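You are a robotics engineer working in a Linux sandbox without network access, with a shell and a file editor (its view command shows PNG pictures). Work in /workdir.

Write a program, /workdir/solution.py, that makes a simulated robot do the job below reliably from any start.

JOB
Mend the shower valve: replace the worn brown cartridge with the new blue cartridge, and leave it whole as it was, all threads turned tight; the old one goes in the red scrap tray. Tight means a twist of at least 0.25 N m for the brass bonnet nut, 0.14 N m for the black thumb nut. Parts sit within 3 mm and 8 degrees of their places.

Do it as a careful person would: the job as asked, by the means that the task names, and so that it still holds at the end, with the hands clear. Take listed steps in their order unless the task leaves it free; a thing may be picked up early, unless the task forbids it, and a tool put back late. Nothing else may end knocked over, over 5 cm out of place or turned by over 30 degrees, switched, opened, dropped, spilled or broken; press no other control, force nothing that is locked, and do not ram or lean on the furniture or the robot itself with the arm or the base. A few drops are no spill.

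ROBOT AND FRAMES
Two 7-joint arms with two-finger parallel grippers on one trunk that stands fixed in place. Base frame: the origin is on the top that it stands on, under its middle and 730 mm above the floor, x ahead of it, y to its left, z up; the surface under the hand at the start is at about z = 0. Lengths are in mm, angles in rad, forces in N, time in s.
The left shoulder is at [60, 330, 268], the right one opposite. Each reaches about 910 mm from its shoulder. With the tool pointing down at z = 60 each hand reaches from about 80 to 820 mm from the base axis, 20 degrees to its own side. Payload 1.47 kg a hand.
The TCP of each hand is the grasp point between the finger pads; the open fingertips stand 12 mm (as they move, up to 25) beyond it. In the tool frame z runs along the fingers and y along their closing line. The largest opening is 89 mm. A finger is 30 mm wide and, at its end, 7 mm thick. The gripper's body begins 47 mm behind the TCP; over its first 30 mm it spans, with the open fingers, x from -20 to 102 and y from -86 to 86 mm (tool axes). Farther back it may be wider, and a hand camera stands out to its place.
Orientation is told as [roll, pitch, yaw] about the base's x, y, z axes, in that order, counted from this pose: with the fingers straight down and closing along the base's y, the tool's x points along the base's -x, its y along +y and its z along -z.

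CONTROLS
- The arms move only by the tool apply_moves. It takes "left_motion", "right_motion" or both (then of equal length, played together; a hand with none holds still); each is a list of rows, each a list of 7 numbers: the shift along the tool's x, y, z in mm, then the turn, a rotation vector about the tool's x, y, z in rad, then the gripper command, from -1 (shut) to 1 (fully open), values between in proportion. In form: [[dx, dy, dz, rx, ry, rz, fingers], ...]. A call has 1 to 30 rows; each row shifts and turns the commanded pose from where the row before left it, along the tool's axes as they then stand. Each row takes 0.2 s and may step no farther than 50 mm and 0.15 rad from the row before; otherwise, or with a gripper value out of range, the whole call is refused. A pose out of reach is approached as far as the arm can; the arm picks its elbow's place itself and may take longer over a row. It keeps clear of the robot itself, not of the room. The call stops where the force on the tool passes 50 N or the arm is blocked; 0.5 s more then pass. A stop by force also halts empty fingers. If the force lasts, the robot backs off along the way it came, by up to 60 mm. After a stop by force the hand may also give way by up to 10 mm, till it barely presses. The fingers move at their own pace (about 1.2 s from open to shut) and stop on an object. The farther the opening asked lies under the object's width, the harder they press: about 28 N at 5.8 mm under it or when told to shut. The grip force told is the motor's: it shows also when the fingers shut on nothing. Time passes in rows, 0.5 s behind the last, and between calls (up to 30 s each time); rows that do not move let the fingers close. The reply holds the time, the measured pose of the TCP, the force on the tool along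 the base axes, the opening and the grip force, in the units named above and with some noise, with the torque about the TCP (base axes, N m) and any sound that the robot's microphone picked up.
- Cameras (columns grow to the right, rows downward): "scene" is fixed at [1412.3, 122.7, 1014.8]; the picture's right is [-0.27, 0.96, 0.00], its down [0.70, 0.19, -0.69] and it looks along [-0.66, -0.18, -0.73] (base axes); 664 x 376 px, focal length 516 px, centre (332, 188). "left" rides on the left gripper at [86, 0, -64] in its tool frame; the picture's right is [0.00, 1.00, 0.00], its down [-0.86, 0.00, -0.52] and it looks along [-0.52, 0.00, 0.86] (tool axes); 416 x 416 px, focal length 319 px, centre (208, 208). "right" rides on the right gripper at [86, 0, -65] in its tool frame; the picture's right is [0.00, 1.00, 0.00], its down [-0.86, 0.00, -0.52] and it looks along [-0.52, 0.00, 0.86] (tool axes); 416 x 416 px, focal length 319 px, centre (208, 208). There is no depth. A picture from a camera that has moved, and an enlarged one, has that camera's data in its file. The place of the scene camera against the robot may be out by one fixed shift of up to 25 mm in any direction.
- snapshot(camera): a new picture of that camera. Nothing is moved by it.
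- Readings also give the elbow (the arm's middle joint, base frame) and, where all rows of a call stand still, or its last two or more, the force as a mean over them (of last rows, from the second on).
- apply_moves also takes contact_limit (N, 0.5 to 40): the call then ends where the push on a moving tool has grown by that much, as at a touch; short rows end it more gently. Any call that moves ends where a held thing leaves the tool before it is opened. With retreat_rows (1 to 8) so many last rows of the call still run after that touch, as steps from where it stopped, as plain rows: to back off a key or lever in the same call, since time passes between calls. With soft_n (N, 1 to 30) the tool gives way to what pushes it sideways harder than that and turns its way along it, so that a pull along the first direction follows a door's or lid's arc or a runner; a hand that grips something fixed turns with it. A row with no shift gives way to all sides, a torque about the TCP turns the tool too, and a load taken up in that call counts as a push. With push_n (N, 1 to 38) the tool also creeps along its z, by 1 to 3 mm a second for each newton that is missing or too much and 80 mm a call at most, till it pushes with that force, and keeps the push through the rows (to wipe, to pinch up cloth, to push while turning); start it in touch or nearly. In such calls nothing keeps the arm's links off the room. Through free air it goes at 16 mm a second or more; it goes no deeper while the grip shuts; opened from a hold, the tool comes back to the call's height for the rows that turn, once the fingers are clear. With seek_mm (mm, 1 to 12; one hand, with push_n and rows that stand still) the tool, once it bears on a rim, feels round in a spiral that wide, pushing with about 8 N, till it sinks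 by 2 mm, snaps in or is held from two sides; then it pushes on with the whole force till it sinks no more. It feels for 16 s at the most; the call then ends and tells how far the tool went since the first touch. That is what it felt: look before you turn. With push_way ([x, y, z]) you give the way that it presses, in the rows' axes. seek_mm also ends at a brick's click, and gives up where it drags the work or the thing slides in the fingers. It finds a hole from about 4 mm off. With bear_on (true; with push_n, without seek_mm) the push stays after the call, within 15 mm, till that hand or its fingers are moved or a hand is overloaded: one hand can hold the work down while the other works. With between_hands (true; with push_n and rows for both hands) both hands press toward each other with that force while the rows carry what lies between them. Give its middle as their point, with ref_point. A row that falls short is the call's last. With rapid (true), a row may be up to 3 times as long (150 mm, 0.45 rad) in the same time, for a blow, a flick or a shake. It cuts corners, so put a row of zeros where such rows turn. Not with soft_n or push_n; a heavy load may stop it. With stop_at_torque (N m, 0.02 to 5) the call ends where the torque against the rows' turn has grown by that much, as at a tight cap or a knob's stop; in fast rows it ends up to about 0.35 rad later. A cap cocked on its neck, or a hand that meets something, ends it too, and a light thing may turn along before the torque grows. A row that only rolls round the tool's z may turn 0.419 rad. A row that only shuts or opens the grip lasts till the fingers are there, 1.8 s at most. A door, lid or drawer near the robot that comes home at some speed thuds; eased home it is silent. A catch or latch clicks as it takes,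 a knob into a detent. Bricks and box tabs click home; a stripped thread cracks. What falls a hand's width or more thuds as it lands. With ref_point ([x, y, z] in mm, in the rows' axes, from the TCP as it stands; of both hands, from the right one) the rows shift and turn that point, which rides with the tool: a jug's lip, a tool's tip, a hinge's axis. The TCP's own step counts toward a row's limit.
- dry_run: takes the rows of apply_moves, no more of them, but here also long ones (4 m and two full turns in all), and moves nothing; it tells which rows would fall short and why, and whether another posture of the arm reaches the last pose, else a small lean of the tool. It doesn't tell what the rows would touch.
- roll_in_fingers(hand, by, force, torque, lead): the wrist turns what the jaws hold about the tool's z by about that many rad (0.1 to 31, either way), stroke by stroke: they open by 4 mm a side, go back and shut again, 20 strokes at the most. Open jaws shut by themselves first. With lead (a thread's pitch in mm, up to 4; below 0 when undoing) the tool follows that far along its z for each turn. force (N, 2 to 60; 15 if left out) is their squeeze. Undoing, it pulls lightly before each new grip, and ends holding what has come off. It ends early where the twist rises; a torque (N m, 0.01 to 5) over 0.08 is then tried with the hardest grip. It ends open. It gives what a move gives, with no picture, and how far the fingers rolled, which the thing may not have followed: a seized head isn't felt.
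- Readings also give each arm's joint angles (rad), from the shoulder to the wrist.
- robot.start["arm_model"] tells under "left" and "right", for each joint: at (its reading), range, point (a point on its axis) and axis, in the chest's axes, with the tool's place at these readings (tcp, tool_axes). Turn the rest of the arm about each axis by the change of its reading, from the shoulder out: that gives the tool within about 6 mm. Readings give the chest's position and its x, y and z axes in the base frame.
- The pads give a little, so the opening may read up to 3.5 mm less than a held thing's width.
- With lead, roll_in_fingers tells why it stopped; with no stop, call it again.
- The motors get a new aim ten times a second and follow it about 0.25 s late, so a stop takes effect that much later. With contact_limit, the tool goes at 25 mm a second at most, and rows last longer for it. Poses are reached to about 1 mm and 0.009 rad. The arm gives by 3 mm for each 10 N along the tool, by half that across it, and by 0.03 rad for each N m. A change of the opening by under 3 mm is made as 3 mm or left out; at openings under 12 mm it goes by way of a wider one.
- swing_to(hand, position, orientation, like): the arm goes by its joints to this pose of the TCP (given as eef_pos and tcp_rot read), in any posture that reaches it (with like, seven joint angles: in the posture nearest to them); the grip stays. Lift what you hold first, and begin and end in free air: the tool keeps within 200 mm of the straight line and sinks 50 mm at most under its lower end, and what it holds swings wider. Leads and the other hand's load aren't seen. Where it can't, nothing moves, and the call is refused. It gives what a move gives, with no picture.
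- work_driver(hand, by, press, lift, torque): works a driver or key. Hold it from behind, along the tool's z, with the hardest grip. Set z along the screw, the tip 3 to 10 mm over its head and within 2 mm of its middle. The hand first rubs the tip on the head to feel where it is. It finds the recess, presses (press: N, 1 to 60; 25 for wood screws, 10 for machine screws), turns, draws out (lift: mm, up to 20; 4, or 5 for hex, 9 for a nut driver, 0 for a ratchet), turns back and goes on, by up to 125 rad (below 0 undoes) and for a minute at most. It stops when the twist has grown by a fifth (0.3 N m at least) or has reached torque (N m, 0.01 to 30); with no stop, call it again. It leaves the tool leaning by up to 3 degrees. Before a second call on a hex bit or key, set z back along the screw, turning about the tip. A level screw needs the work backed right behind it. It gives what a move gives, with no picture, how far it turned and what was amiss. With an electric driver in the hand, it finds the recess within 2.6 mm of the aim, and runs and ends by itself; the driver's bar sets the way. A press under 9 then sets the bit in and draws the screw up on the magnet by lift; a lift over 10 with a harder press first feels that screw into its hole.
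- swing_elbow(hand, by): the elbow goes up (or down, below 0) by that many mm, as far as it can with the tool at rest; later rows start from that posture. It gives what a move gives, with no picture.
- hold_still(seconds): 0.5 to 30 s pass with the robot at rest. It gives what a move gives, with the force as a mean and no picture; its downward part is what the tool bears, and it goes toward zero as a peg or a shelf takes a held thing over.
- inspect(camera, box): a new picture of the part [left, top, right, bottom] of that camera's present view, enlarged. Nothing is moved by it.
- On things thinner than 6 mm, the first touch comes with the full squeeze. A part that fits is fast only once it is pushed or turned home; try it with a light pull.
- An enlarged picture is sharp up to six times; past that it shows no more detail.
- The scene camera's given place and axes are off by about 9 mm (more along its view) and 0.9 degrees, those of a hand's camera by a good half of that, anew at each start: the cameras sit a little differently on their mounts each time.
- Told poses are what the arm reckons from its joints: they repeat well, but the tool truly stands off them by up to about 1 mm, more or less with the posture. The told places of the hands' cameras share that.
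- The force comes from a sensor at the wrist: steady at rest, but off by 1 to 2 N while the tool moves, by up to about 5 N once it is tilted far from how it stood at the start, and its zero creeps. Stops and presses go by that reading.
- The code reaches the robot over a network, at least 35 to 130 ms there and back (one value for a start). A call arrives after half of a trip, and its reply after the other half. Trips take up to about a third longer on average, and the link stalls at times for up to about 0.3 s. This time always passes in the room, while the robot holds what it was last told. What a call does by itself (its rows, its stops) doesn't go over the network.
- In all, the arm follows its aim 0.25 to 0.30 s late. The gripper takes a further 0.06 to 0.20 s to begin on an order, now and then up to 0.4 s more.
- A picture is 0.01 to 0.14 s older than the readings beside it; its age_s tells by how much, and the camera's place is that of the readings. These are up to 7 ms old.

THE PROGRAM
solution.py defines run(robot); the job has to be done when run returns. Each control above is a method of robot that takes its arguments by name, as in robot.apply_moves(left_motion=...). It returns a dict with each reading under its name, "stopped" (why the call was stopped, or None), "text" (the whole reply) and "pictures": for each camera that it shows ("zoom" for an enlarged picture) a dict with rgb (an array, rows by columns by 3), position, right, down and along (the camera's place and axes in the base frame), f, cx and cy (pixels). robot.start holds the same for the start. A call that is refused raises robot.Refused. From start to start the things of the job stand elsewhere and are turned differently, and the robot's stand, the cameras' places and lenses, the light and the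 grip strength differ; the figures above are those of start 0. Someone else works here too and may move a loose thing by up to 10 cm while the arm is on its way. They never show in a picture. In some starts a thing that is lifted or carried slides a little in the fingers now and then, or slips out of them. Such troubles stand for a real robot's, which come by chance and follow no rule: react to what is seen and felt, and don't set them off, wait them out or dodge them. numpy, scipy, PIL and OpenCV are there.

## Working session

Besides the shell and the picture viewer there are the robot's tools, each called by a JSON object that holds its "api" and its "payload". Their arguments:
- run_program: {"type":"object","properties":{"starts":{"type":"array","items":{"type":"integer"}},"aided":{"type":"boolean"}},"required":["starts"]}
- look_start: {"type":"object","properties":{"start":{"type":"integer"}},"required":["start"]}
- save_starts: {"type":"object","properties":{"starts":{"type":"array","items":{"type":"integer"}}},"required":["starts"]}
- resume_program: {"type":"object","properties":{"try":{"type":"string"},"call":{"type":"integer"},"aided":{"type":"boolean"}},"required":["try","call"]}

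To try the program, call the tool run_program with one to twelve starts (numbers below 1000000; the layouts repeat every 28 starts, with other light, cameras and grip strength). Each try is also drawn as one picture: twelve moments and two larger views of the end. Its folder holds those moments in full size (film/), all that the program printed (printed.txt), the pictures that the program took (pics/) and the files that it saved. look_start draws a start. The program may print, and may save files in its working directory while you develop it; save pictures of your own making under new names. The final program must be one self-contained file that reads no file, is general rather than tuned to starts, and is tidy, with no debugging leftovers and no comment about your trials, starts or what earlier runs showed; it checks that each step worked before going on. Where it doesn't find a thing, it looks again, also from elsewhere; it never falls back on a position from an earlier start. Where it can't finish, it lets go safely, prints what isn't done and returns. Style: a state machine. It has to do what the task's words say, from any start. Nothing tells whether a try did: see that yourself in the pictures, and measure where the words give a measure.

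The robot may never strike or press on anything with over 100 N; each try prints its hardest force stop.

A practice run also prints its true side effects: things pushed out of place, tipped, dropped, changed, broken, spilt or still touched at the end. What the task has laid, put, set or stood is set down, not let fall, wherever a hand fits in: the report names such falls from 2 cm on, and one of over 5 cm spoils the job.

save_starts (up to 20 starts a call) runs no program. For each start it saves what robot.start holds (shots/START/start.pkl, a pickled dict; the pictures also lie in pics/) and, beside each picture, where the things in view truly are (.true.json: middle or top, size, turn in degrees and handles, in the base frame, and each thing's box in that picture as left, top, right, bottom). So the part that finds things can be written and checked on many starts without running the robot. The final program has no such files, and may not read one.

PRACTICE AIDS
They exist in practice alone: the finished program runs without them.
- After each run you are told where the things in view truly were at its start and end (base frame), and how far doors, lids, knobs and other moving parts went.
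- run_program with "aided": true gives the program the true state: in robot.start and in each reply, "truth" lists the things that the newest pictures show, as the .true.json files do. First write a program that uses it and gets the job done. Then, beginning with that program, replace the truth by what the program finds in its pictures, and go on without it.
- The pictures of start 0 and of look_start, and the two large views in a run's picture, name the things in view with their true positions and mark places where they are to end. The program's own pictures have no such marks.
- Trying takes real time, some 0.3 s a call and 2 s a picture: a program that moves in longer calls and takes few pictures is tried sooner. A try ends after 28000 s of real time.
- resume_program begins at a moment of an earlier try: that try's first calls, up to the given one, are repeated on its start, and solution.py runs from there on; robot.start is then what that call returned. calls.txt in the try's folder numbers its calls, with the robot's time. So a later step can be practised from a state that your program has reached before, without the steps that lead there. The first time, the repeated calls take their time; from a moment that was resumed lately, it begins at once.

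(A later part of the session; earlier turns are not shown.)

```bash
cd /workdir && cat src/30_view.py src/40_arm.py
```

```text
# ---------------------------------------------------------------- pictures

def ramp(values, off, on):
    return np.clip((values - off) / (on - off), 0, 1)


# How surely a pixel has each colour, from how much warmer, greener and lighter it is than the board.
COLOURS = {
    "blue": lambda warm, green, light: ramp(warm, -0.68, -1.02),
    "red": lambda warm, green, light: ramp(green, -0.2, -0.35),
    "brass": lambda warm, green, light: ramp(warm, 0.12, 0.3) * ramp(green, 0.05, 0.14),
    "brown": lambda warm, green, light: ((0.4 * ramp(warm, -0.6, -0.3) + 0.6 * ramp(warm, 0.04, 0.12))
                                         * ramp(green, -0.3, -0.2)),
    "grey": lambda warm, green, light: ramp(warm, -0.12, -0.28) * ramp(warm, -1.0, -0.8),
    "black": lambda warm, green, light: ramp(warm, -0.1, -0.25) * ramp(warm, -1.0, -0.8) * ramp(light, 0.0, -0.25),
    "pale": lambda warm, green, light: ramp(warm, -0.12, -0.28) * ramp(warm, -1.0, -0.8) * ramp(light, -0.8, -0.4),
    "white": lambda warm, green, light: ramp(warm, -0.12, -0.28) * ramp(light, 0.1, 0.4),
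    "paper": lambda warm, green, light: 0.25 + 0.75 * ramp(warm, -0.08, -0.22) * ramp(light, -0.3, 0.0),
    "wood": lambda warm, green, light: ramp(np.abs(warm), 0.2, 0.1) * ramp(np.abs(green), 0.12, 0.06),
}


class Eye:
    """What has been learnt about the hand camera: its true seat, and how the board looks to it."""

    def __init__(self, picture, tool):
        axes = np.array([picture[k] for k in ("right", "down", "along")], float).T
        self.mount = self.told_mount = tool.inverse() * Pose(picture["position"], rot(rotvec(axes)))
        self.f, self.centre = picture["f"], vec(picture["cx"], picture["cy"])
        self.wood = vec(135, 105, 72)


class View:
    """One picture of the hand camera. `load` is the shape and pose of what the fingers held."""

    def __init__(self, picture, eye, tool, gap, load=None):
        self.rgb = np.asarray(picture["rgb"], np.float32)
        self.f, self.centre = picture["f"], vec(picture["cx"], picture["cy"]) - 0.5
        self.eye, self.tool, self.gap, self.load = eye, tool, round(gap), load
        self.kept = {}

    def keep(self, key, make):
        if key not in self.kept:
            self.kept[key] = make()

    def halved(self):
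        view = copy.copy(self)
        view.rgb, view.f, view.centre, view.kept = cv2.pyrDown(self.rgb), self.f / 2, self.centre / 2, {}
        return view

    def shrunk(self, point, scale):
        """The view with no less than that many pixels per mm at the point, if it has more."""
        if self.scale(point) < 2 * scale or len(self.rgb) < 100:
            return self
        return self.keep("halved", self.halved).shrunk(point, scale)

    @property
    def camera(self):
        return self.tool * self.eye.mount

    def pixel(self, points, camera=None):
        q = (camera or self.camera).local(points)
        return self.centre + self.f * q[..., :2] / np.maximum(q[..., 2:], 10.0)

    def ray(self, pixel):
        return unit(self.camera.R @ vec(*(pixel - self.centre) / self.f, 1))

    def at_height(self, pixel, z):
        ray, eye = self.ray(pixel), self.camera.p
        return eye + ray * (z - eye[2]) / min(ray[2], -1e-3)

    def scale(self, point):
        """Pixels per mm at that point."""
        return self.f / max(norm(point - self.camera.p), 10.0)

    def silhouette(self, shape, pose):
        mask = np.zeros(self.rgb.shape[:2], np.uint8)
        camera = self.camera
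        for hull in shape.hulls:
            corners = np.round(8 * self.pixel(pose(hull), camera)).astype(np.int32)
            cv2.fillConvexPoly(mask, cv2.convexHull(corners), 1, shift=3)
        return mask

    def shadow_of(self, solids, grown=2):
        """The pixels that these shapes cover, and a few more round them."""
        mask = np.zeros(self.rgb.shape[:2], np.uint8)
        for shape, pose in solids:
            mask |= self.silhouette(shape, pose)
        return cv2.dilate(mask, np.ones((2 * grown + 1, 2 * grown + 1), np.uint8)) > 0

    @property
    def behind_load(self):
        return self.keep("load", lambda: self.shadow_of([self.load] if self.load else []))

    @property
    def behind_hand(self):
        return self.keep("hand", lambda: self.shadow_of([(fingers(self.gap), self.tool)]) | self.behind_load)

    def shows(self, points):
        """Which points are in the picture, and behind neither the fingers nor their load."""
        pixels = np.round(self.pixel(points)).astype(int)
        inside = np.clip(pixels, 2, np.array(self.rgb.shape[1::-1]) - 3)
        seen = (pixels == inside).all(1) & ~self.behind_load[inside[:, 1], inside[:, 0]]
        doubtful = seen & self.behind_hand[inside[:, 1], inside[:, 0]]
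        eye, points = self.tool.local(self.camera.p), self.tool.local(points[doubtful])
        near = eye + (points - eye) * np.minimum(1, 150 / np.linalg.norm(points - eye, axis=1))[:, None]
        seen[doubtful] = ~fingers(self.gap).hides(near, eye, 0.8)
        return seen

    def colour(self, name):
        """How surely each pixel has that colour. "dark" is much darker than what lies round it."""
        def make():
            r, g, b = np.log((cv2.GaussianBlur(self.rgb, (0, 0), 0.7) + 6) / (self.eye.wood + 6)).transpose(2, 0, 1)
            light = ((r + g + b) / 3).astype(np.float32)
            if name == "dark":
                return ramp(cv2.morphologyEx(light, cv2.MORPH_BLACKHAT, np.ones((41, 41), np.uint8)), 0.35, 0.75)
            return COLOURS[name](r - b, g - (r + b) / 2, light).astype(np.float32)
        return self.keep(name, make)

    def blobs(self, name):
        """The middles and areas of the patches of that colour."""
        mask = (self.colour(name) > 0.5) & ~self.behind_hand
        mask = cv2.morphologyEx(mask.astype(np.uint8), cv2.MORPH_OPEN, np.ones((3, 3), np.uint8))
        _, _, stats, middles = cv2.connectedComponentsWithStats(mask)
        return list(zip(middles[1:], stats[1:, cv2.CC_STAT_AREA]))

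    @staticmethod
    def sample(image, pixels):
        grid = np.ascontiguousarray(pixels.reshape(-1, 2), np.float32)
        count = len(grid)
        grid = np.vstack([grid, np.zeros((256 - count % 256, 2), np.float32)]).reshape(-1, 256, 2)
        values = cv2.remap(image, grid, None, cv2.INTER_LINEAR, borderMode=cv2.BORDER_REPLICATE)
        return values.reshape(grid.size // 2, -1)[:count].reshape(pixels.shape[:-1] + image.shape[2:])

    @property
    def tones(self):
        return self.keep("tones", lambda: cv2.GaussianBlur(16 * np.sqrt(self.rgb + 4), (0, 0), 0.8))

    def ridges(self):
        """For eight directions, how surely an edge faces that way at or next to each pixel."""
        dx, dy = (cv2.Sobel(self.tones, -1, *order) / 8 for order in ((1, 0), (0, 1)))
        whole = (dx ** 2 + dy ** 2).mean(-1) + 1e-6
        squares = [((dx * np.cos(a) + dy * np.sin(a)) ** 2).mean(-1) for a in around(16)[:8]]
        return np.array([cv2.dilate((s / whole) ** 3 * s / (s + 16), np.ones((3, 3), np.uint8)) for s in squares])

    def edges_of(self, shape, pose):
        """The shape's edge points in sight (own frame), their pixels and the edges' normals."""
        points, ways = shape.outline(pose.local(self.camera.p), 3 / self.scale(pose(shape.middle)))
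        seen = self.shows(pose(points))
        points, ways = points[seen], ways[seen]
        pixels = self.pixel(pose(points))
        along = unit(self.pixel(pose(points + 0.1 * ways)) - pixels)
        return points, pixels, along[:, ::-1] * (1, -1)


# ---------------------------------------------------------------- fitting shapes to pictures

WAYS = np.eye(6)                        # a fit may shift along x, y, z and turn about them
SLIDE, RISE = WAYS[:2], WAYS[2:3]
SLIDE_AND_TURN, SHIFT_AND_TURN = WAYS[[0, 1, 5]], WAYS[[0, 1, 2, 5]]


class Edges:
    """Where a picture shows a shape's edges, looked for within `reach` mm of where they should be."""

    def __init__(self, view, shape, pose, reach):
        place = pose(shape.middle)
        self.view = view = view.shrunk(place, 3 / reach)
        self.window = window = max(2.0, reach * view.scale(place))
        self.points, pixels, self.normals = view.edges_of(shape, pose)
        offsets = 0.5 * np.arange(-round(2 * window) - 2, round(2 * window) + 3)
        across = pixels[:, None] + offsets[:, None] * self.normals[:, None]
        along = self.normals[:, None, ::-1] * (1, -1)
        profile = sum(view.sample(view.tones, across + k * along) for k in (-1, 0, 1)) / 3
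        slope = np.sqrt(((profile[:, 2:] - profile[:, :-2]) ** 2).mean(-1))
        left, middle, right, offsets = slope[:, :-2], slope[:, 1:-1], slope[:, 2:], offsets[2:-2]
        merit = np.sqrt(middle) * ((middle >= left) & (middle >= right)) / (1 + (offsets / window) ** 2)
        row, best = np.arange(len(pixels)), merit.argmax(1)
        a, b, c = left[row, best], middle[row, best], right[row, best]
        self.offsets = offsets[best] + 0.25 * np.clip((a - c) / np.minimum(a - 2 * b + c, -1e-6), -1, 1)
        self.found = (self.normals * pixels).sum(1) + self.offsets
        self.clear = np.where(merit[row, best] > 0, b ** 2 / (b ** 2 + 9), 0)

    def misses(self, pose, camera=None):
        pixels = self.view.pixel(pose(self.points), camera)
        return self.clear * ((self.normals * pixels).sum(1) - self.found) / self.window


def narrowing(reach, least=0.4):
    return np.geomspace(reach, least, 2 + int(np.log(reach / least) / 0.55))


def solve(misses, count):
    return least_squares(misses, np.zeros(count), loss="cauchy", f_scale=0.25, max_nfev=12).x


def fit(shape, pose, views, ways=SLIDE, reach=4.0):
    """Moves the pose in the given ways till the shape's edges lie on those in the pictures."""
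    ways = ways / vec(1, 1, 1, *[shape.radius] * 3)
    for window in narrowing(reach):
        edges = [Edges(view, shape, pose, window) for view in views]

        def misses(x):
            moved = pose.nudged(x @ ways, shape.middle)
            return np.concatenate([e.misses(moved) for e in edges] + [0.1 * x / window])

        pose = pose.nudged(solve(misses, len(ways)) @ ways, shape.middle)
    return pose


def fit_mount(shape, pose, views, eye, reach):
    """Fits the shape's place on its level and the camera's true seat to several pictures."""
    steps = vec(1, 1, 0.01, 1, 1, 1, 0.005, 0.005, 0.005)
    for window in narrowing(reach):
        edges = [Edges(view, shape, pose, window) for view in views]

        def unpack(x):
            return pose.nudged((x * steps)[:3] @ SLIDE_AND_TURN), eye.mount.nudged((x * steps)[3:])

        def misses(x):
            moved, mount = unpack(x)
            return np.concatenate([e.misses(moved, e.view.tool * mount) for e in edges] + [0.1 * x / window])

        pose, eye.mount = unpack(solve(misses, 9))
    return pose


def agreement(shape, pose, views, reach=1.6):
    """The share of the shape's edges that the pictures show where the pose puts them."""
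    edges = [Edges(view, shape, pose, reach) for view in views]
    good = sum((e.clear / (1 + (e.offsets / max(1.0, 0.35 * e.window)) ** 4)).sum() for e in edges)
    return good / max(20, sum(len(e.points) for e in edges))


def best_fit(shape, starts, views, ways, reach, enough=0.75):
    """The best of the fits from several starting poses, and its agreement."""
    best = (None, -1.0)
    for start in starts:
        pose = fit(shape, start, views, ways, reach)
        best = max(best, (pose, agreement(shape, pose, views)), key=lambda found: found[1])
        if best[1] > enough:
            break
    return best


class Paintwork:
    """Scores poses of a thing by how its pieces cover their colours in some pictures."""

    def __init__(self, thing, place, views, known=()):
        self.shape, self.maps = thing.shape, []
        for view in views:
            view = view.shrunk(place, 18 / thing.shape.radius)
            in_sight = ~view.behind_hand & ~view.shadow_of(known, 0)
            for name, piece in thing.paints:
                self.maps.append((view, piece, ((2 * view.colour(name) - 1) * in_sight).astype(np.float32),
                                  in_sight.astype(np.uint8)))

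    def score(self, pose):
        return sum(float(worth[view.silhouette(piece, pose) > 0].sum()) for view, piece, worth, _ in self.maps)

    def share(self, pose):
        """From -1, where the thing's outline holds none of its colours, to 1."""
        area = sum(int((view.silhouette(piece, pose) & in_sight).sum()) for view, piece, _, in_sight in self.maps)
        return self.score(pose) / max(area, 20)

    def climb(self, pose, ways, step):
        """The best pose that ever shorter steps lead to."""
        ways = ways / vec(1, 1, 1, *[self.shape.radius] * 3)
        best = self.score(pose)
        for _ in range(60):
            before = best
            for way in np.vstack([ways, -ways]):
                trial = pose.nudged(way * step, self.shape.middle)
                score = self.score(trial)
                if score > best:
                    best, pose = score, trial
            if best == before:
                step /= 2
                if step < self.shape.radius / 60:
                    break
        return pose


# ---------------------------------------------------------------- the arm

class Setback(Exception):
    """A step has not worked; the message says how."""


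class Dropped(Setback):
    """What the fingers held has slipped out."""


def attitude(pose):
    """A tool pose's lean from straight down (a rotation vector) and its camera's bearing."""
    lean = swing(-Z, pose.axis)
    return rotvec(lean), bearing(lean.T @ pose.R[:, 0])


def line(start, goal, step=45.0, roll=None):
    """Poses a row apart from start to goal. `roll` says which way round the camera goes."""
    (lean0, side0), (lean1, side1) = attitude(start), attitude(goal)
    roll = wrap(side1 - side0) if roll is None else roll
    count = int(np.ceil(max(norm(goal.p - start.p) / step, (abs(roll) + norm(lean1 - lean0)) / 0.14, 1)))
    return [Pose(start.p + t * (goal.p - start.p), rot(lean0 + t * (lean1 - lean0)) @ hand_axes(side0 + t * roll))
            for t in np.arange(1, count + 1) / count]


class Arm:
    """One arm: its readings, the pose it was last sent to, and moves made of rows."""

    WRIST_LENGTH, WRIST_OFFSET, FOREARM_RADIUS, SPAN = 247.0, 76.0, 52.0, 648.0
    SURE_ROLL, MOST_ROLL = 2.45, 2.95

    def __init__(self, robot, side):
        self.robot, self.side = robot, side
        self.shoulder = vec(*robot.start["chest position"]) + robot.start["arm_model"][side]["point"][0]
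        self.held_width = None
        self.read(robot.start)
        self.aim, self.opening, self.idle_force = self.pose, self.gap, self.reading

    def read(self, reply):
        self.text, side = reply["text"], self.side
        turn = Rotation.from_euler("xyz", reply[side + "_tcp_rot"]).as_matrix()
        self.pose = Pose(reply[side + "_eef_pos"], turn @ DOWN)
        self.reading = vec(*reply[side + "_wrist_force"])
        self.gap, self.joints = reply[side + "_finger_gap"], reply[side + "_joint angles"]
        whole = not reply["stopped"] and "out of reach" not in self.text
        if not whole:
            self.aim = self.pose
        if self.held_width and (self.gap < self.held_width - 6 or "left the tool" in self.text):
            self.held_width = None
            raise Dropped("it slipped out of the fingers")
        return whole

    @property
    def force(self):
        return self.reading - self.idle_force

    def azimuth(self, point):
        return bearing(point - self.shoulder)

    def roll_of(self, pose):
        """How far the camera is turned from pointing away from the shoulder."""
        return wrap(attitude(pose)[1] - self.azimuth(pose((0, 0, -self.WRIST_LENGTH))))

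    def roll_to(self, goal):
        """The turn of the camera that leads to the goal without passing the last joint's stop."""
        now = wrap(self.roll_of(self.aim) + self.joints[6]) - self.joints[6]
        rough = self.roll_of(goal) - now
        return rough + wrap(attitude(goal)[1] - attitude(self.aim)[1] - rough)

    def reaches(self, pose, spare=6.0, roll=SURE_ROLL):
        wrist = pose((0, 0, -self.WRIST_LENGTH)) - self.shoulder
        span = np.hypot(wrist @ pose.axis, norm(np.cross(wrist, pose.axis)) - self.WRIST_OFFSET)
        return span < self.SPAN - spare and norm(wrist[:2]) > 220 and abs(self.roll_of(pose)) < roll

    def forearm(self, pose):
        """Points along the lowest line that the forearm may take with the tool at this pose."""
        wrist = pose((0, 0, -self.WRIST_LENGTH))
        inward = self.shoulder - wrist
        joint = wrist + self.WRIST_OFFSET * unit(inward - pose.axis * (inward @ pose.axis))
        return joint + np.outer(np.arange(0, 250, 10), unit(self.shoulder - joint))

    def rows(self, path):
        grip = float(np.clip(2 * self.opening / WIDE_OPEN - 1, -1, 1))
        return [[*map(float, a.local(b.p)), *map(float, rotvec(a.R.T @ b.R)), grip]
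                for a, b in zip([self.aim] + path, path)]

    def could_follow(self, path):
        rows = self.rows(path[::-int(np.ceil(len(path) / 30))][::-1])
        return "would fall short" not in self.robot.dry_run(**{self.side + "_motion": rows})["text"]

    def play(self, path, **options):
        """Sends the tool through the poses, a row each. Tells whether nothing stopped it."""
        for first in range(0, len(path), 30):
            rows = self.rows(path[first:first + 30])
            self.aim = path[first:first + 30][-1]
            if not self.read(self.robot.apply_moves(**{self.side + "_motion": rows}, **options)):
                return False
        return True

    def fly(self, path):
        """A move through free air."""
        goal = path[-1]
        if not self.play(path):
            raise Setback("the arm did not get where it was sent")
        self.idle_force = self.reading
        if norm(self.pose.p - goal.p) > 1.3 or norm(rotvec(self.pose.R.T @ goal.R)) > 0.013:
            self.aim = self.pose
            self.play(line(self.aim, goal))

    def feel(self, goal, limit=4.0):
        """A slow move that ends at a touch. Tells whether it went all the way."""
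        return self.play(line(self.aim, goal, 4.0), contact_limit=limit)

    def home_in(self, goal):
        """Comes down on the goal by short steps, each of which makes up for half of the last one's error."""
        for rise in (6, 3, 0):
            self.aim = self.aim.nudged(np.r_[self.pose.p - self.aim.p, rotvec(self.pose.R @ self.aim.R.T)] / 2)
            if not self.feel(goal.shifted(rise * Z), 3):
                break

    def lean_on(self, depth):
        """One short step down, or up, that also gives way to any sideways force."""
        sideways = flat(self.force)
        self.play([self.aim.shifted(0.25 * sideways * (norm(sideways) > 1) - Z * depth)])

    def relax(self):
        """Takes the strain out of the arm: the tool then neither pushes nor pulls."""
        if norm(self.force) > 6:
            self.play([self.pose])
        for _ in range(4):
            if norm(self.force) < 2.5:
                break
            self.play([self.aim.shifted(self.force * (0.2, 0.2, 0.45))])
        self.aim = self.pose

    def swing_to(self, goal, like):
        orientation = Rotation.from_matrix(goal.R @ DOWN).as_euler("xyz")
        self.read(self.robot.swing_to(hand=self.side, position=goal.p.tolist(), orientation=orientation.tolist(),
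                                      like=like))
        self.aim = self.pose

    def set_fingers(self, opening):
        self.held_width, self.opening = None, opening
        self.play([self.aim])

    def roll_in_fingers(self, **how):
        """Gives the angle that the fingers rolled."""
        self.held_width = None
        self.read(self.robot.roll_in_fingers(hand=self.side, **how))
        self.aim, self.opening = self.pose, self.gap
        rolled = re.search(r"fingers rolled: (\S+)", self.text)
        return abs(float(rolled.group(1))) if rolled else 0.0

    def picture(self, box=None):
        if box is None:
            return self.robot.snapshot(camera=self.side)["pictures"][self.side]
        return self.robot.inspect(camera=self.side, box=box)["pictures"]["zoom"]
```

```bash
cd /workdir && cat src/50_bench.py src/55_guess.py
```

```text
# ---------------------------------------------------------------- the bench

class Bench:
    """All the things, where they are known to be, and the room between them."""

    GRID = np.mgrid[-415:416:5.0, -215:116:5.0, BOARD_TOP:BOARD_TOP + 1][..., 0].transpose(1, 2, 0)

    def __init__(self):
        self.board, self.bare = Thing("board", BOARD), None
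        self.valve = Thing("valve", VALVE, [("brass", NECK + PIPES + POSTS)])
        self.leaflet = Thing("leaflet", SHEET, [("paper", SHEET)], BEHIND_SHEET)
        self.tray = Thing("red scrap tray", TRAY, [("red", TRAY)])
        self.knob = Part("knob", KNOB, [("pale", KNOB)], (0, 0, 139), 29, [(17, 44)],
                         STEM.at(0, 0, CARTRIDGE_SEAT))
        self.nuts = [thumb_nut(-60), thumb_nut(60)]
        self.plate = Part("cover plate", PLATE, [("grey", PLATE)], (0, 0, 118), 30, [(11, 40)], POSTS)
        self.bonnet = Part("brass bonnet nut", BONNET, [("brass", BONNET)], (0, 0, 88), 34, [(13, 50)],
                           NECK, Thread(1.5, 4.5, 0.35))
        # The worn cartridge is held by its tip, to reach far; the new one down by its barrel, to be pushed in.
        self.old = cartridge("worn cartridge", [("brass", STEM), ("brown", BARREL)], 88)
        self.new = cartridge("new cartridge", [("blue", BARREL), ("brass", STEM)], 77.5)
        self.new.seated = False
        self.parts = [self.knob, *self.nuts, self.plate, self.bonnet, self.old, self.new]
        self.face = sum((part.shape.at(*part.seat) for part in (self.plate, *self.nuts, self.knob)), Shape())

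    def known(self, but=()):
        things = [self.valve, self.leaflet, self.tray, *self.parts]
        return [thing for thing in things if thing.pose is not None and thing not in but]

    def assembly(self):
        """The valve's shape with all that is on it."""
        return sum((part.shape.at(*part.seat) for part in self.parts if part.seated), VALVE)

    def seat_of(self, part):
        return self.valve.pose * Pose(part.seat)

    def put_valve(self, pose):
        self.valve.pose = pose
        for part in self.parts:
            if part.seated:
                part.pose = self.seat_of(part)

    def over_floor(self, points):
        """The heights of points over the board or, beside it, over the table."""
        if self.board.pose is None:
            return points[:, 2] - BOARD_TOP
        return np.minimum(points[:, 2], BOARD.distance(self.board.pose.local(points)))

    def among_things(self, points, but=(), enough=40.0):
        """How far each point is from the nearest thing, if that is less than enough."""
        room = np.full(len(points), enough)
        for thing in self.known(but):
            local = thing.pose.local(points)
            near = np.linalg.norm(local - thing.solid.middle, axis=1) < thing.solid.radius + enough
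            if near.any():
                room[near] = np.minimum(room[near], thing.solid.distance(local[near]))
        return room

    def room(self, tool, gap, load=None, but=()):
        """The least room round the hand and its load (a part and its pose in the tool)."""
        points, spare = hand_points(round(gap))
        points = tool(points)
        room = (self.among_things(points, but, 55.0) - spare).min()
        if load:
            room = min(room, self.among_things((tool * load[1])(load[0].skin), but).min())
        return room

    def headroom(self, tool, gap):
        """The least room under the hand."""
        points, spare = hand_points(round(gap))
        return (self.over_floor(tool(points)) - spare).min()

    def from_board_edge(self, points):
        """How far inside the board's edge each point lies, seen from above."""
        low, high = BOARD.boxes[0]
        local = self.board.pose.local(points)
        return np.minimum(local - low, high - local)[..., :2].min(-1)

    def in_sight(self, eye, point, clear, but=()):
        """Whether nothing stands between the eye and a ball of that radius round the point."""
        steps = np.arange(clear, norm(eye - point), 3.0)[:, None]
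        return self.among_things(point + steps * unit(eye - point), but).min() > 1

    def painted(self, colour, but=()):
        """The shapes and poses of the known things that show this colour."""
        alike = {"black": ("black", "blue"), "grey": ("grey", "pale", "black"),
                 "pale": ("grey", "pale")}.get(colour, (colour,))
        return [(piece, thing.pose) for thing in self.known(but) for name, piece in thing.paints
                if name in alike or thing is self.leaflet]

    def map_bare_wood(self, views):
        """Notes for each spot of the board how far round it the pictures show nothing but wood."""
        bare = np.zeros(self.GRID.shape[:2], bool)
        for view in views:
            grey = view.tones.mean(-1)
            busy = np.hypot(cv2.Sobel(grey, -1, 1, 0), cv2.Sobel(grey, -1, 0, 1)) > 40
            plain = (view.colour("wood") > 0.5) & ~busy & ~view.behind_hand
            plain &= ~view.shadow_of([(thing.solid, thing.pose) for thing in self.known()])
            plain[[0, -1]] = plain[:, [0, -1]] = False
            bare |= view.sample(plain.astype(np.float32), view.pixel(self.board.pose(self.GRID))) > 0.5
        bare[[0, -1]] = bare[:, [0, -1]] = False
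        self.bare = 5 * cv2.distanceTransform(bare.astype(np.uint8), cv2.DIST_L2, 5)

    def bare_round(self, points):
        """How far the board is bare round the spots under these points."""
        cells = np.round((self.board.pose.local(points) - self.GRID[0, 0])[:, :2] / 5).astype(int)
        return self.bare[tuple(np.clip(cells, 0, np.array(self.bare.shape) - 1).T)]


# ---------------------------------------------------------------- finding a part however it lies

class Relief:
    """How high the board and the things on it stand, spot by spot."""

    CELL, CORNER, SIZE = 2.5, vec(-100, -900), (560, 640)

    def __init__(self, things):
        self.heights = np.zeros(self.SIZE, np.float32)
        for thing in things:
            points = thing.pose(thing.shape.bulk)
            np.maximum.at(self.heights, self.cells(points), points[:, 2])
        self.heights = cv2.erode(self.heights, np.ones((3, 3), np.uint8))

    def cells(self, points):
        cells = np.clip((points[..., :2] - self.CORNER) / self.CELL, 0, np.subtract(self.SIZE, 1)).astype(int)
        return cells[..., 0], cells[..., 1]

    def rest(self, spots, offsets):
        """The spots, each raised or lowered till the lowest of the points round it just bears."""
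        heights = self.heights[self.cells(spots[:, None] + offsets)]
        return np.c_[spots[:, :2], (heights - offsets[:, 2]).max(1)]


class Guesser:
    """Tries a part in all the ways it may have come to rest, to see which the pictures show."""

    UNSEEN = 0.3                        # the likeness of a point that a picture doesn't show
    TILTS = ((0, 1), (20, 8), (45, 12), (68, 16), (90, 30), (112, 16), (135, 12), (160, 8), (180, 1))
    PLATE_TILTS = ((0, 1), (20, 8), (45, 8), (70, 8), (180, 1))

    def __init__(self, bench, part, views):
        self.bench, self.part, self.views = bench, part, views
        self.step = part.shape.radius / 7
        self.relief = Relief([bench.board, *bench.known([part, bench.leaflet])])
        self.turns = [rot(heading(way) * tilt * DEGREE) @ bench.valve.pose.R @ rot(Z * spin)
                      for tilt, ways in (self.TILTS if part.round else self.PLATE_TILTS) for way in around(ways)
                      for spin in ([0] if part.round else around(24)[:12])]
        self.inside = [(name, piece.middle + 0.75 * (piece.skin(piece.radius / 2) - piece.middle))
                       for name, piece in part.paints]

    def look_up(self, view, name, points, *layers):
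        """What one of the view's maps holds at the points."""
        def make():
            maps = view.ridges() if name == "ridges" else view.colour(name).copy()
            maps[..., view.behind_hand] = maps[..., [0, -1]] = maps[..., [0, -1], :] = self.UNSEEN
            return maps

        pixels = np.clip(np.round(view.pixel(points)), 0, np.array(view.rgb.shape[1::-1]) - 1).astype(int)
        return view.keep(("map", name), make)[(*layers, pixels[..., 1], pixels[..., 0])]

    def likeness(self, R, middles, views):
        """How well the pictures show the part's edges and colours with its middle at each place."""
        shape, scores = self.part.shape, []
        pose = Pose(middles.mean(0) - R @ shape.middle, R)
        for view in views:
            points, ways = shape.outline(pose.local(view.camera.p), 1.5 * self.step)
            along = view.pixel(pose(points + ways)) - view.pixel(pose(points))
            facing = np.round(np.arctan2(-along[:, 0], along[:, 1]) * 8 / np.pi).astype(int) % 8
            edges = self.look_up(view, "ridges", middles[:, None] + (points - shape.middle) @ R.T, facing)
            colours = [self.look_up(view, name, middles[:, None] + (inside - shape.middle) @ R.T).mean(1)
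                       for name, inside in self.inside]
            scores.append(0.7 * edges.mean(1) + 0.3 * np.mean(colours, axis=0))
        return np.mean(scores, axis=0)

    def spots(self, centre, reach):
        """The spots round the centre that have the part's colour at or next to them."""
        bench, (name, _) = self.bench, self.part.paints[0]
        spots = np.mgrid[-reach:reach:self.step, -reach:reach:self.step, :1].reshape(3, -1).T + flat(centre)
        along, across, _ = bench.board.pose.local(spots).T
        aside, _, before = bench.leaflet.pose.local(spots + self.part.shape.radius * Z).T
        spots = spots[(np.abs(along) < 520) & (-270 < across) & (across < 400) & ((np.abs(aside) > 210) | (before > 0))]
        coloured = np.zeros(len(spots))
        for shift in shifts(1, 1):
            near = self.relief.rest(spots + 3 * self.step * shift, vec((0, 0, -10)))
            coloured = np.maximum(coloured, np.mean([self.look_up(view, name, near) for view in self.views], axis=0))
        return spots[coloured > 0.42]

    def on_guide(self, R, centre, reach):
        """The places of the part's middle if it hangs on its guide or on the cartridge's stem."""
        seat = self.bench.seat_of(self.part).p
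        if R[2, 2] < 0.9 or norm(flat(seat - centre)) > reach + 10:
            return np.zeros((0, 3))
        return seat + R @ self.part.shape.middle + np.outer(np.arange(0, 158 - seat[2], 2), Z)

    def guesses(self, centre, reach):
        """Poses within reach of the centre with their likenesses, the likeliest first."""
        shape, found = self.part.shape, []
        spots = self.spots(centre, reach)
        tiles = np.round((spots - flat(centre)) / 260)
        views = [view.shrunk(centre, 1.3 / self.step) for view in self.views]
        for R in self.turns:
            offsets = (shape.skin(3 * self.step) - shape.middle) @ R.T
            groups = [self.relief.rest(spots[(tiles == tile).all(1)], offsets) for tile in np.unique(tiles, axis=0)]
            for middles in filter(len, groups + [self.on_guide(R, centre, reach)]):
                scores = self.likeness(R, middles, views)
                for _ in range(min(3, len(middles))):
                    best = middles[scores.argmax()]
                    found.append((scores.max(), Pose(best - R @ shape.middle, R)))
                    scores[np.linalg.norm(middles - best, axis=1) < shape.radius] = 0
        return sorted(found, key=lambda guess: -guess[0])

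    def places(self, centre, reach):
        """The likeliest places of the part's middle, well apart from each other."""
        shape, places = self.part.shape, []
        for score, pose in self.guesses(centre, reach):
            if score > 0.3 and all(norm(pose(shape.middle) - other) > shape.radius + 10 for other in places):
                places.append(pose(shape.middle))
        return places

    def recognise(self, centre, reach):
        """The part's exact pose from close pictures, or None."""
        part, shape, views = self.part, self.part.shape, self.views
        paint = Paintwork(part, centre, views)
        found, tried = [], []
        for _, guess in self.guesses(centre, reach)[:8]:
            pose = fit(shape, guess, views, WAYS, 1.5 * self.step)
            if any(np.abs(pose(shape.middle) + 20 * pose.axis - other).max() < 1 for other in tried):
                continue
            tried.append(pose(shape.middle) + 20 * pose.axis)
            flipped = pose.nudged(np.r_[0, 0, 0, np.pi * pose.R[:, 0]], shape.middle)
            for free in (pose, fit(shape, flipped, views, WAYS, 3)):
                excess = round(free.tilt / (np.pi / 2)) * np.pi / 2 - free.tilt
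                square = free.nudged(np.r_[0, 0, 0, unit(np.cross(Z, free.axis)) * excess], shape.middle)
                for trial, favour in ((free, 1.0), (fit(shape, square, views, SHIFT_AND_TURN, 2), 1.15)):
                    if agreement(shape, trial, views) > 0.4 and paint.share(trial) > -0.2 and self.is_possible(trial):
                        edges = sum(len(view.edges_of(shape, trial)[0]) for view in views)
                        found.append((favour * (agreement(shape, trial, views, 1.0) - 0.3) * np.sqrt(edges), trial))
        return max(found, key=lambda item: item[0], default=(0, None))[1]

    def is_possible(self, pose):
        """Whether the part can be there: not in the board, and not where something else is."""
        bench, part = self.bench, self.part
        overlap = bench.among_things(pose(part.shape.bulk[::7]), [part]) < -1
        return bench.over_floor(pose(part.skin)).min() > -3 and overlap.mean() < 0.15
```

```bash
cd /workdir && cat src/60_look.py
```

```text
# ---------------------------------------------------------------- moving about and finding things

class Scout:
    """The working arm as it moves clear of the things and finds them with its camera."""

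    MOST_TWIST = 1.0                    # of the upper arm about itself

    def __init__(self, robot, bench):
        self.arm, self.bench = Arm(robot, "right"), bench
        self.eye = Eye(robot.start["pictures"]["right"], self.arm.pose)
        self.front = 0.0                # the bearing from the valve away from the leaflet
        self.load = None                # the part in the fingers, and its pose in the tool

    # ---- moving

    def is_free(self, tool):
        gap = max(self.arm.gap, self.arm.opening)
        if self.load and self.bench.over_floor((tool * self.load[1])(self.load[0].skin)).min() < 15:
            return False
        return self.bench.room(tool, gap, self.load) > 18 and self.bench.headroom(tool, gap) > 12

    def drawn_in(self, tool):
        """The pose, brought toward the shoulder if it lies too far out."""
        inward = -heading(self.arm.azimuth(tool.p))
        nearer = (tool.shifted(inward * distance) for distance in range(0, 150, 10))
        return next(filter(self.arm.reaches, nearer), tool)

    def route(self, goal):
        """Up, across and down to the goal, no higher than is needed to pass clear of everything."""
        start, roll = self.arm.aim, self.arm.roll_to(goal)
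        for height in np.arange(min(start.p[2], goal.p[2]), 440, 15):
            up, over = [self.drawn_in(end.raised_to(height)) if height > end.p[2] else end for end in (start, goal)]
            path = line(up, over, 25 if self.load else 45, roll)
            if all(map(self.is_free, [up] + path[::-1])):
                break
        if up is not start:
            path = line(start, up, 25) + [up] + path
        if over is not goal:
            path = path + [over] + line(over, goal, 25)
        return path

    def straighten(self):
        """Brings the elbow back to the top, lest it wander so far aside that it meets the leaflet."""
        arm = self.arm
        azimuth = arm.azimuth(arm.aim.p)
        rest = Pose(flat(arm.shoulder) + 460 * heading(azimuth) + 390 * Z, hand_axes(azimuth))
        arm.fly(self.route(rest))
        arm.swing_to(rest, like=[azimuth, 0.0, 0.0, 1.6, 0.0, 1.6, 0.0])

    def travel(self, goal):
        if abs(self.arm.joints[2]) > self.MOST_TWIST and not self.load:
            self.straighten()
        self.arm.fly(self.route(goal))

    # ---- taking pictures

    def view(self, point=None, half=None, past_load=True):
        """A picture from where the hand is, enlarged to show `half` mm round the point."""
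        arm, eye, box = self.arm, self.eye, None
        if half is not None:
            local = (arm.pose * eye.mount).local(point)
            size = max(35.0, half * eye.f / local[2])
            if size < 0.85 * eye.centre.min():
                middle = np.clip(eye.centre + eye.f * local[:2] / local[2], size, 2 * eye.centre - size)
                box = [int(round(edge)) for edge in (*(middle - size), *(middle + size))]
        load = (self.load[0].shape, arm.pose * self.load[1]) if self.load and past_load else None
        return View(arm.picture(box), eye, arm.pose, arm.gap, load)

    def viewpoint(self, point, distance, side, size):
        """A tool pose with the camera that far from the point and a clear sight of it, or None."""
        sight = vec(-np.sin(9 * DEGREE), 0, np.cos(9 * DEGREE)) if self.load else self.eye.mount.axis
        outward = heading(self.arm.azimuth(point) - np.pi / 2)
        ways = [(turn, lean) for turn in wrap(around(12)) for lean in np.arange(0, 61, 15) * DEGREE]
        for turn, lean in sorted(ways, key=lambda way: abs(way[0]) + 2.5 * way[1]):
            R = rot(outward * lean) @ hand_axes(side + turn)
            tool = Pose(point - R @ (self.eye.mount.p + distance * sight), R)
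            camera = tool(self.eye.mount.p)
            if (self.arm.reaches(tool, 15) and camera[2] - point[2] > 0.55 * distance and self.is_free(tool)
                    and self.bench.in_sight(camera, point, size)):
                return tool
        return None

    def go_to_see(self, point, distance, side=None, size=30.0):
        tool = self.viewpoint(point, distance, self.front if side is None else side, size)
        if tool is None:
            raise Setback("there is no place to look from")
        self.travel(tool)

    def look(self, point, distance, half=None, side=None, size=30.0):
        self.go_to_see(point, distance, side, size)
        return self.view(point, half)

    def overview(self, point, height, roll):
        """A picture from high over the point, with the camera turned so far from outward."""
        azimuth, shoulder = self.arm.azimuth(point), flat(self.arm.shoulder)
        place = shoulder + heading(azimuth) * np.clip(norm(flat(point) - shoulder), 360, 650)
        self.travel(self.drawn_in(Pose(place + Z * height, hand_axes(azimuth + roll))))
        return self.view()

    # ---- the first look round

    def spot_valve(self, view):
        """The whole valve's pose, or None: dark nuts on a colourless plate with wood all round it."""
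        rims = rectangle(1, 1, 0)
        frame = np.vstack([np.linspace(a, b, 5, endpoint=False) for a, b in rims])
        on_plate, off_plate = frame * (72, 45, 0) + 121 * Z, frame * (92, 67, 0) + 121 * Z
        nuts, knob = vec((60, 7, 135), (-60, 7, 135), (60, -7, 135), (-60, -7, 135)), frame * (10, 10, 0) + 172 * Z
        starts = []
        for pixel, area in view.blobs("dark"):
            point = view.at_height(pixel, 133)
            if 100 < area / view.scale(point) ** 2 < 1100 and norm(point - self.arm.shoulder) < 850:
                starts += [Pose(flat(point) + 60 * heading(yaw), rot(Z * yaw)) for yaw in around(36)]

        def likeness(pose):
            return sum(view.sample(view.colour(name), view.pixel(pose(points))).mean() * weight
                       for name, points, weight in (("grey", on_plate, 1), ("grey", off_plate, -1),
                                                    ("dark", nuts, 0.7), ("white", knob, 0.3)))

        pose, agreed = best_fit(self.bench.face, sorted(starts, key=likeness, reverse=True)[:8], [view],
                                SLIDE_AND_TURN, 8, 0.6)
        return pose if agreed > 0.35 and likeness(pose) > 1 else None

    def learn_wood(self, views):
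        ring = self.bench.valve.pose([r * heading(a) + Z * BOARD_TOP for r in (140, 180) for a in around(30)])
        colours = np.vstack([view.sample(view.rgb, view.pixel(ring[view.shows(ring)])) for view in views])
        warmth = np.log((colours[:, 0] + 6) / (colours[:, 2] + 6))
        wood = colours[(warmth > 0.35) & (warmth < 0.9)]
        if len(wood) > 10:
            self.eye.wood = np.median(wood, axis=0)
        for view in views:
            view.kept.clear()

    def spot_board(self, valve, views):
        """The board's pose. It lies square to the valve, one way round or the other."""
        ways_round = [valve * Pose((0, 0, 0), rot(Z * turn)) for turn in (0, np.pi)]
        fits = [best_fit(BOARD, map(start.shifted, shifts(50, 25)), views, SLIDE, 14, 0.45) for start in ways_round]
        pose, agreed = max(fits, key=lambda found: found[1])
        if agreed < 0.3:
            raise Setback("the board is not to be made out")
        return pose

    def spot_leaflet(self, board, views):
        """The leaflet stands behind the valve and leans away from it."""
        bench, leaflet = self.bench, self.bench.leaflet
        paint = Paintwork(leaflet, bench.valve.place, views, [(bench.assembly(), bench.valve.pose)])
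        starts = [board * Pose((0, 0, 0), rot(Z * yaw)) * Pose((0, away, 5), rot(X * 60 * DEGREE))
                  for yaw in (-0.5, -0.25, 0, 0.25, 0.5) for away in (90, 130, 170, 210, 260)]
        likeliest = sorted(starts, key=paint.score, reverse=True)[:4]
        stood = (paint.climb(start, SLIDE_AND_TURN, 20) for start in likeliest)
        guesses = (guess for pose in stood for guess in (pose, paint.climb(pose, WAYS, 20)))
        pose, agreed = best_fit(SHEET, guesses, views, WAYS, 25, 0.85)
        if agreed < 0.45:
            raise Setback("the leaflet is not to be seen")
        leaflet.pose = pose

    def survey(self, attempt):
        """Finds the valve, the board and the leaflet, and learns how the camera truly sits."""
        bench, arm, face = self.bench, self.arm, self.bench.face
        self.eye.mount = self.eye.told_mount
        stands = [(400, 37), (540, 30), (440, 55), (400, 0), (400, -40)]
        for radius, angle in stands[attempt % len(stands):] + stands[:attempt % len(stands)]:
            views = [self.overview(arm.shoulder + radius * heading(angle * DEGREE), 400, 135 * DEGREE)]
            pose = self.spot_valve(views[0])
            if pose is not None:
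                break
        else:
            raise Setback("the valve is not to be seen")
        views += [self.overview(pose.p, 370, roll * DEGREE) for roll in (135, 45, -45, -135)]
        pose = fit_mount(face, pose, views, self.eye, 16)
        if agreement(face, pose, views) < 0.4:
            raise Setback("what looked like the valve is not")
        bench.put_valve(pose)
        near = [self.look(pose((0, 0, 130)), distance, None, arm.azimuth(pose.p) + roll * DEGREE, 60)
                for roll, distance in ((-75, 175), (15, 190), (105, 175))]
        pose = fit_mount(face, pose, views + near, self.eye, 5)
        if agreement(face, pose, near) < 0.45:
            raise Setback("the pictures of the valve disagree")
        bench.put_valve(pose)
        self.learn_wood(views)
        board = self.spot_board(pose, views[1:])
        bench.put_valve(Pose(pose.p, board.R))
        self.spot_leaflet(board, views)
        self.front, bench.board.pose = bearing(-board.R[:, 1]), board
        self.search_tray(pose.p, views)
        self.search(bench.new, pose.p, views)
        bench.map_bare_wood(views)

    # ---- finding things

    def surroundings(self, first, views=None):
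        """Places with four pictures from high over each, beginning with the place given."""
        if views:
            yield first, views
        for centre in [first] + [self.bench.valve.pose((x, -50, 0)) for x in (0, 280, -280)]:
            yield centre, [self.overview(centre, 340, roll * DEGREE) for roll in (135, 45, -45, -135)]

    def fit_tray(self, point, views):
        tray = self.bench.tray
        paint = Paintwork(tray, point, views)
        starts = [Pose(flat(point) + Z * BOARD_TOP, rot(Z * yaw)) for yaw in around(8)[:4]]
        pose = max((paint.climb(start, SLIDE_AND_TURN, 8) for start in starts), key=paint.score)
        pose, agreed = best_fit(TRAY, map(pose.shifted, shifts(5, 5)), views, SLIDE_AND_TURN, 4, 0.5)
        if paint.share(pose) < 0.2 or agreed < 0.25:
            return False
        tray.pose = pose
        return True

    def search_tray(self, last, views=None):
        for _, views in self.surroundings(last, views):
            patches = [(view.at_height(pixel, 30), area, view) for view in views for pixel, area in view.blobs("red")]
            sizes = [(area / view.scale(point) ** 2, point) for point, area, view in patches
                     if norm(point - self.bench.valve.place) < 600]
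            for size, point in sorted(sizes, key=lambda item: -item[0])[:4]:
                if size > 2000 and self.fit_tray(point, views):
                    return
        raise Setback("the tray is not to be seen")

    def locate_tray(self):
        """Finds the tray anew. Gives the picture that shows it."""
        tray = self.bench.tray
        for _ in range(2):
            view = self.look(tray.place, 360, 130, size=90)
            if self.fit_tray(tray.place, [view]):
                return view
            self.search_tray(tray.place)
        raise Setback("the tray is not to be made out")

    def tray_is_under_hand(self):
        tray = self.bench.tray
        return Paintwork(tray, tray.place, [self.view()]).share(tray.pose) > 0.35

    def tray_is_filled(self):
        """Whether something of the cartridge's size hides the red inside of the tray."""
        view, tray = self.locate_tray(), self.bench.tray
        inside = (view.silhouette(slab(58, 43, 29, 30), tray.pose) > 0) & ~view.behind_hand
        return (view.colour("red")[inside] < 0.5).sum() / view.scale(tray.place) ** 2 > 700

    def examine(self, part, point, reach):
        """Looks closely at a place from three sides. Gives the part's pose if it is there."""
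        radius, views = part.shape.radius, []
        first = np.sign(self.arm.roll_of(self.arm.aim)) or 1
        for roll in (first * 110 * DEGREE, 0, -first * 110 * DEGREE):
            tool = self.viewpoint(point, 175 + radius, self.arm.azimuth(point) + roll, radius)
            if tool is not None:
                self.travel(tool)
                views.append(self.view(point, radius + reach + 5))
        return Guesser(self.bench, part, views).recognise(point, reach) if len(views) > 1 else None

    def search(self, part, last, views=None):
        part.pose, ruled_out = None, []
        for centre, views in self.surroundings(last, views):
            places = Guesser(self.bench, part, views).places(centre, 390)
            for place in [p for p in places if sum(norm(p - other) < 15 for other in ruled_out) < 2][:3]:
                part.pose = self.examine(part, place, 10 + part.shape.radius / 2)
                if part.pose is not None:
                    return
                ruled_out.append(place)
        raise Setback("it is not to be seen")

    def confirm(self, part):
        """Looks at the part where it is thought to be. Tells whether it is there."""
        shape, pose, radius = part.shape, part.pose, part.shape.radius
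        view = self.look(part.place, 175 + radius, 18 + radius, size=radius)
        ways = SLIDE if part.round else SLIDE_AND_TURN
        paint = Paintwork(part, part.place, [view], self.bench.painted(part.paints[0][0], [part]))
        pose, agreed = best_fit(shape, [pose, paint.climb(pose, ways, 3)], [view], ways, 3)
        if agreed < 0.45 or paint.share(pose) < -0.2:
            return False
        part.pose = pose
        return True

    def locate(self, part, last):
        """Finds the part: where it was left, next to that, or anywhere round its last known pose."""
        if part.pose is not None:
            last = part.pose
            if part.pose.tilt < 0.02 and self.confirm(part):
                return
            part.pose = self.examine(part, part.place, 15 + part.shape.radius / 2)
        if part.pose is None:
            self.search(part, last(part.shape.middle))
        if part.pose.R[:, 0] @ last.R[:, 0] < 0:        # it looks the same both ways round
            part.pose = part.pose * Pose((0, 0, 0), rot(Z * np.pi))

    def locate_valve(self):
        """Sees where the valve stands as the arm reckons from close by. Gives the last picture of it."""
        bench = self.bench
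        for turn in (0, 60 * DEGREE, -60 * DEGREE):
            view = self.look(bench.valve.pose((0, 0, 115)), 225, 100, self.front + turn, 70)
            pose, agreed = best_fit(bench.assembly(), [bench.valve.pose], [view], SLIDE, 4)
            if agreed > 0.35:
                bench.put_valve(pose)
                break
        return view
```

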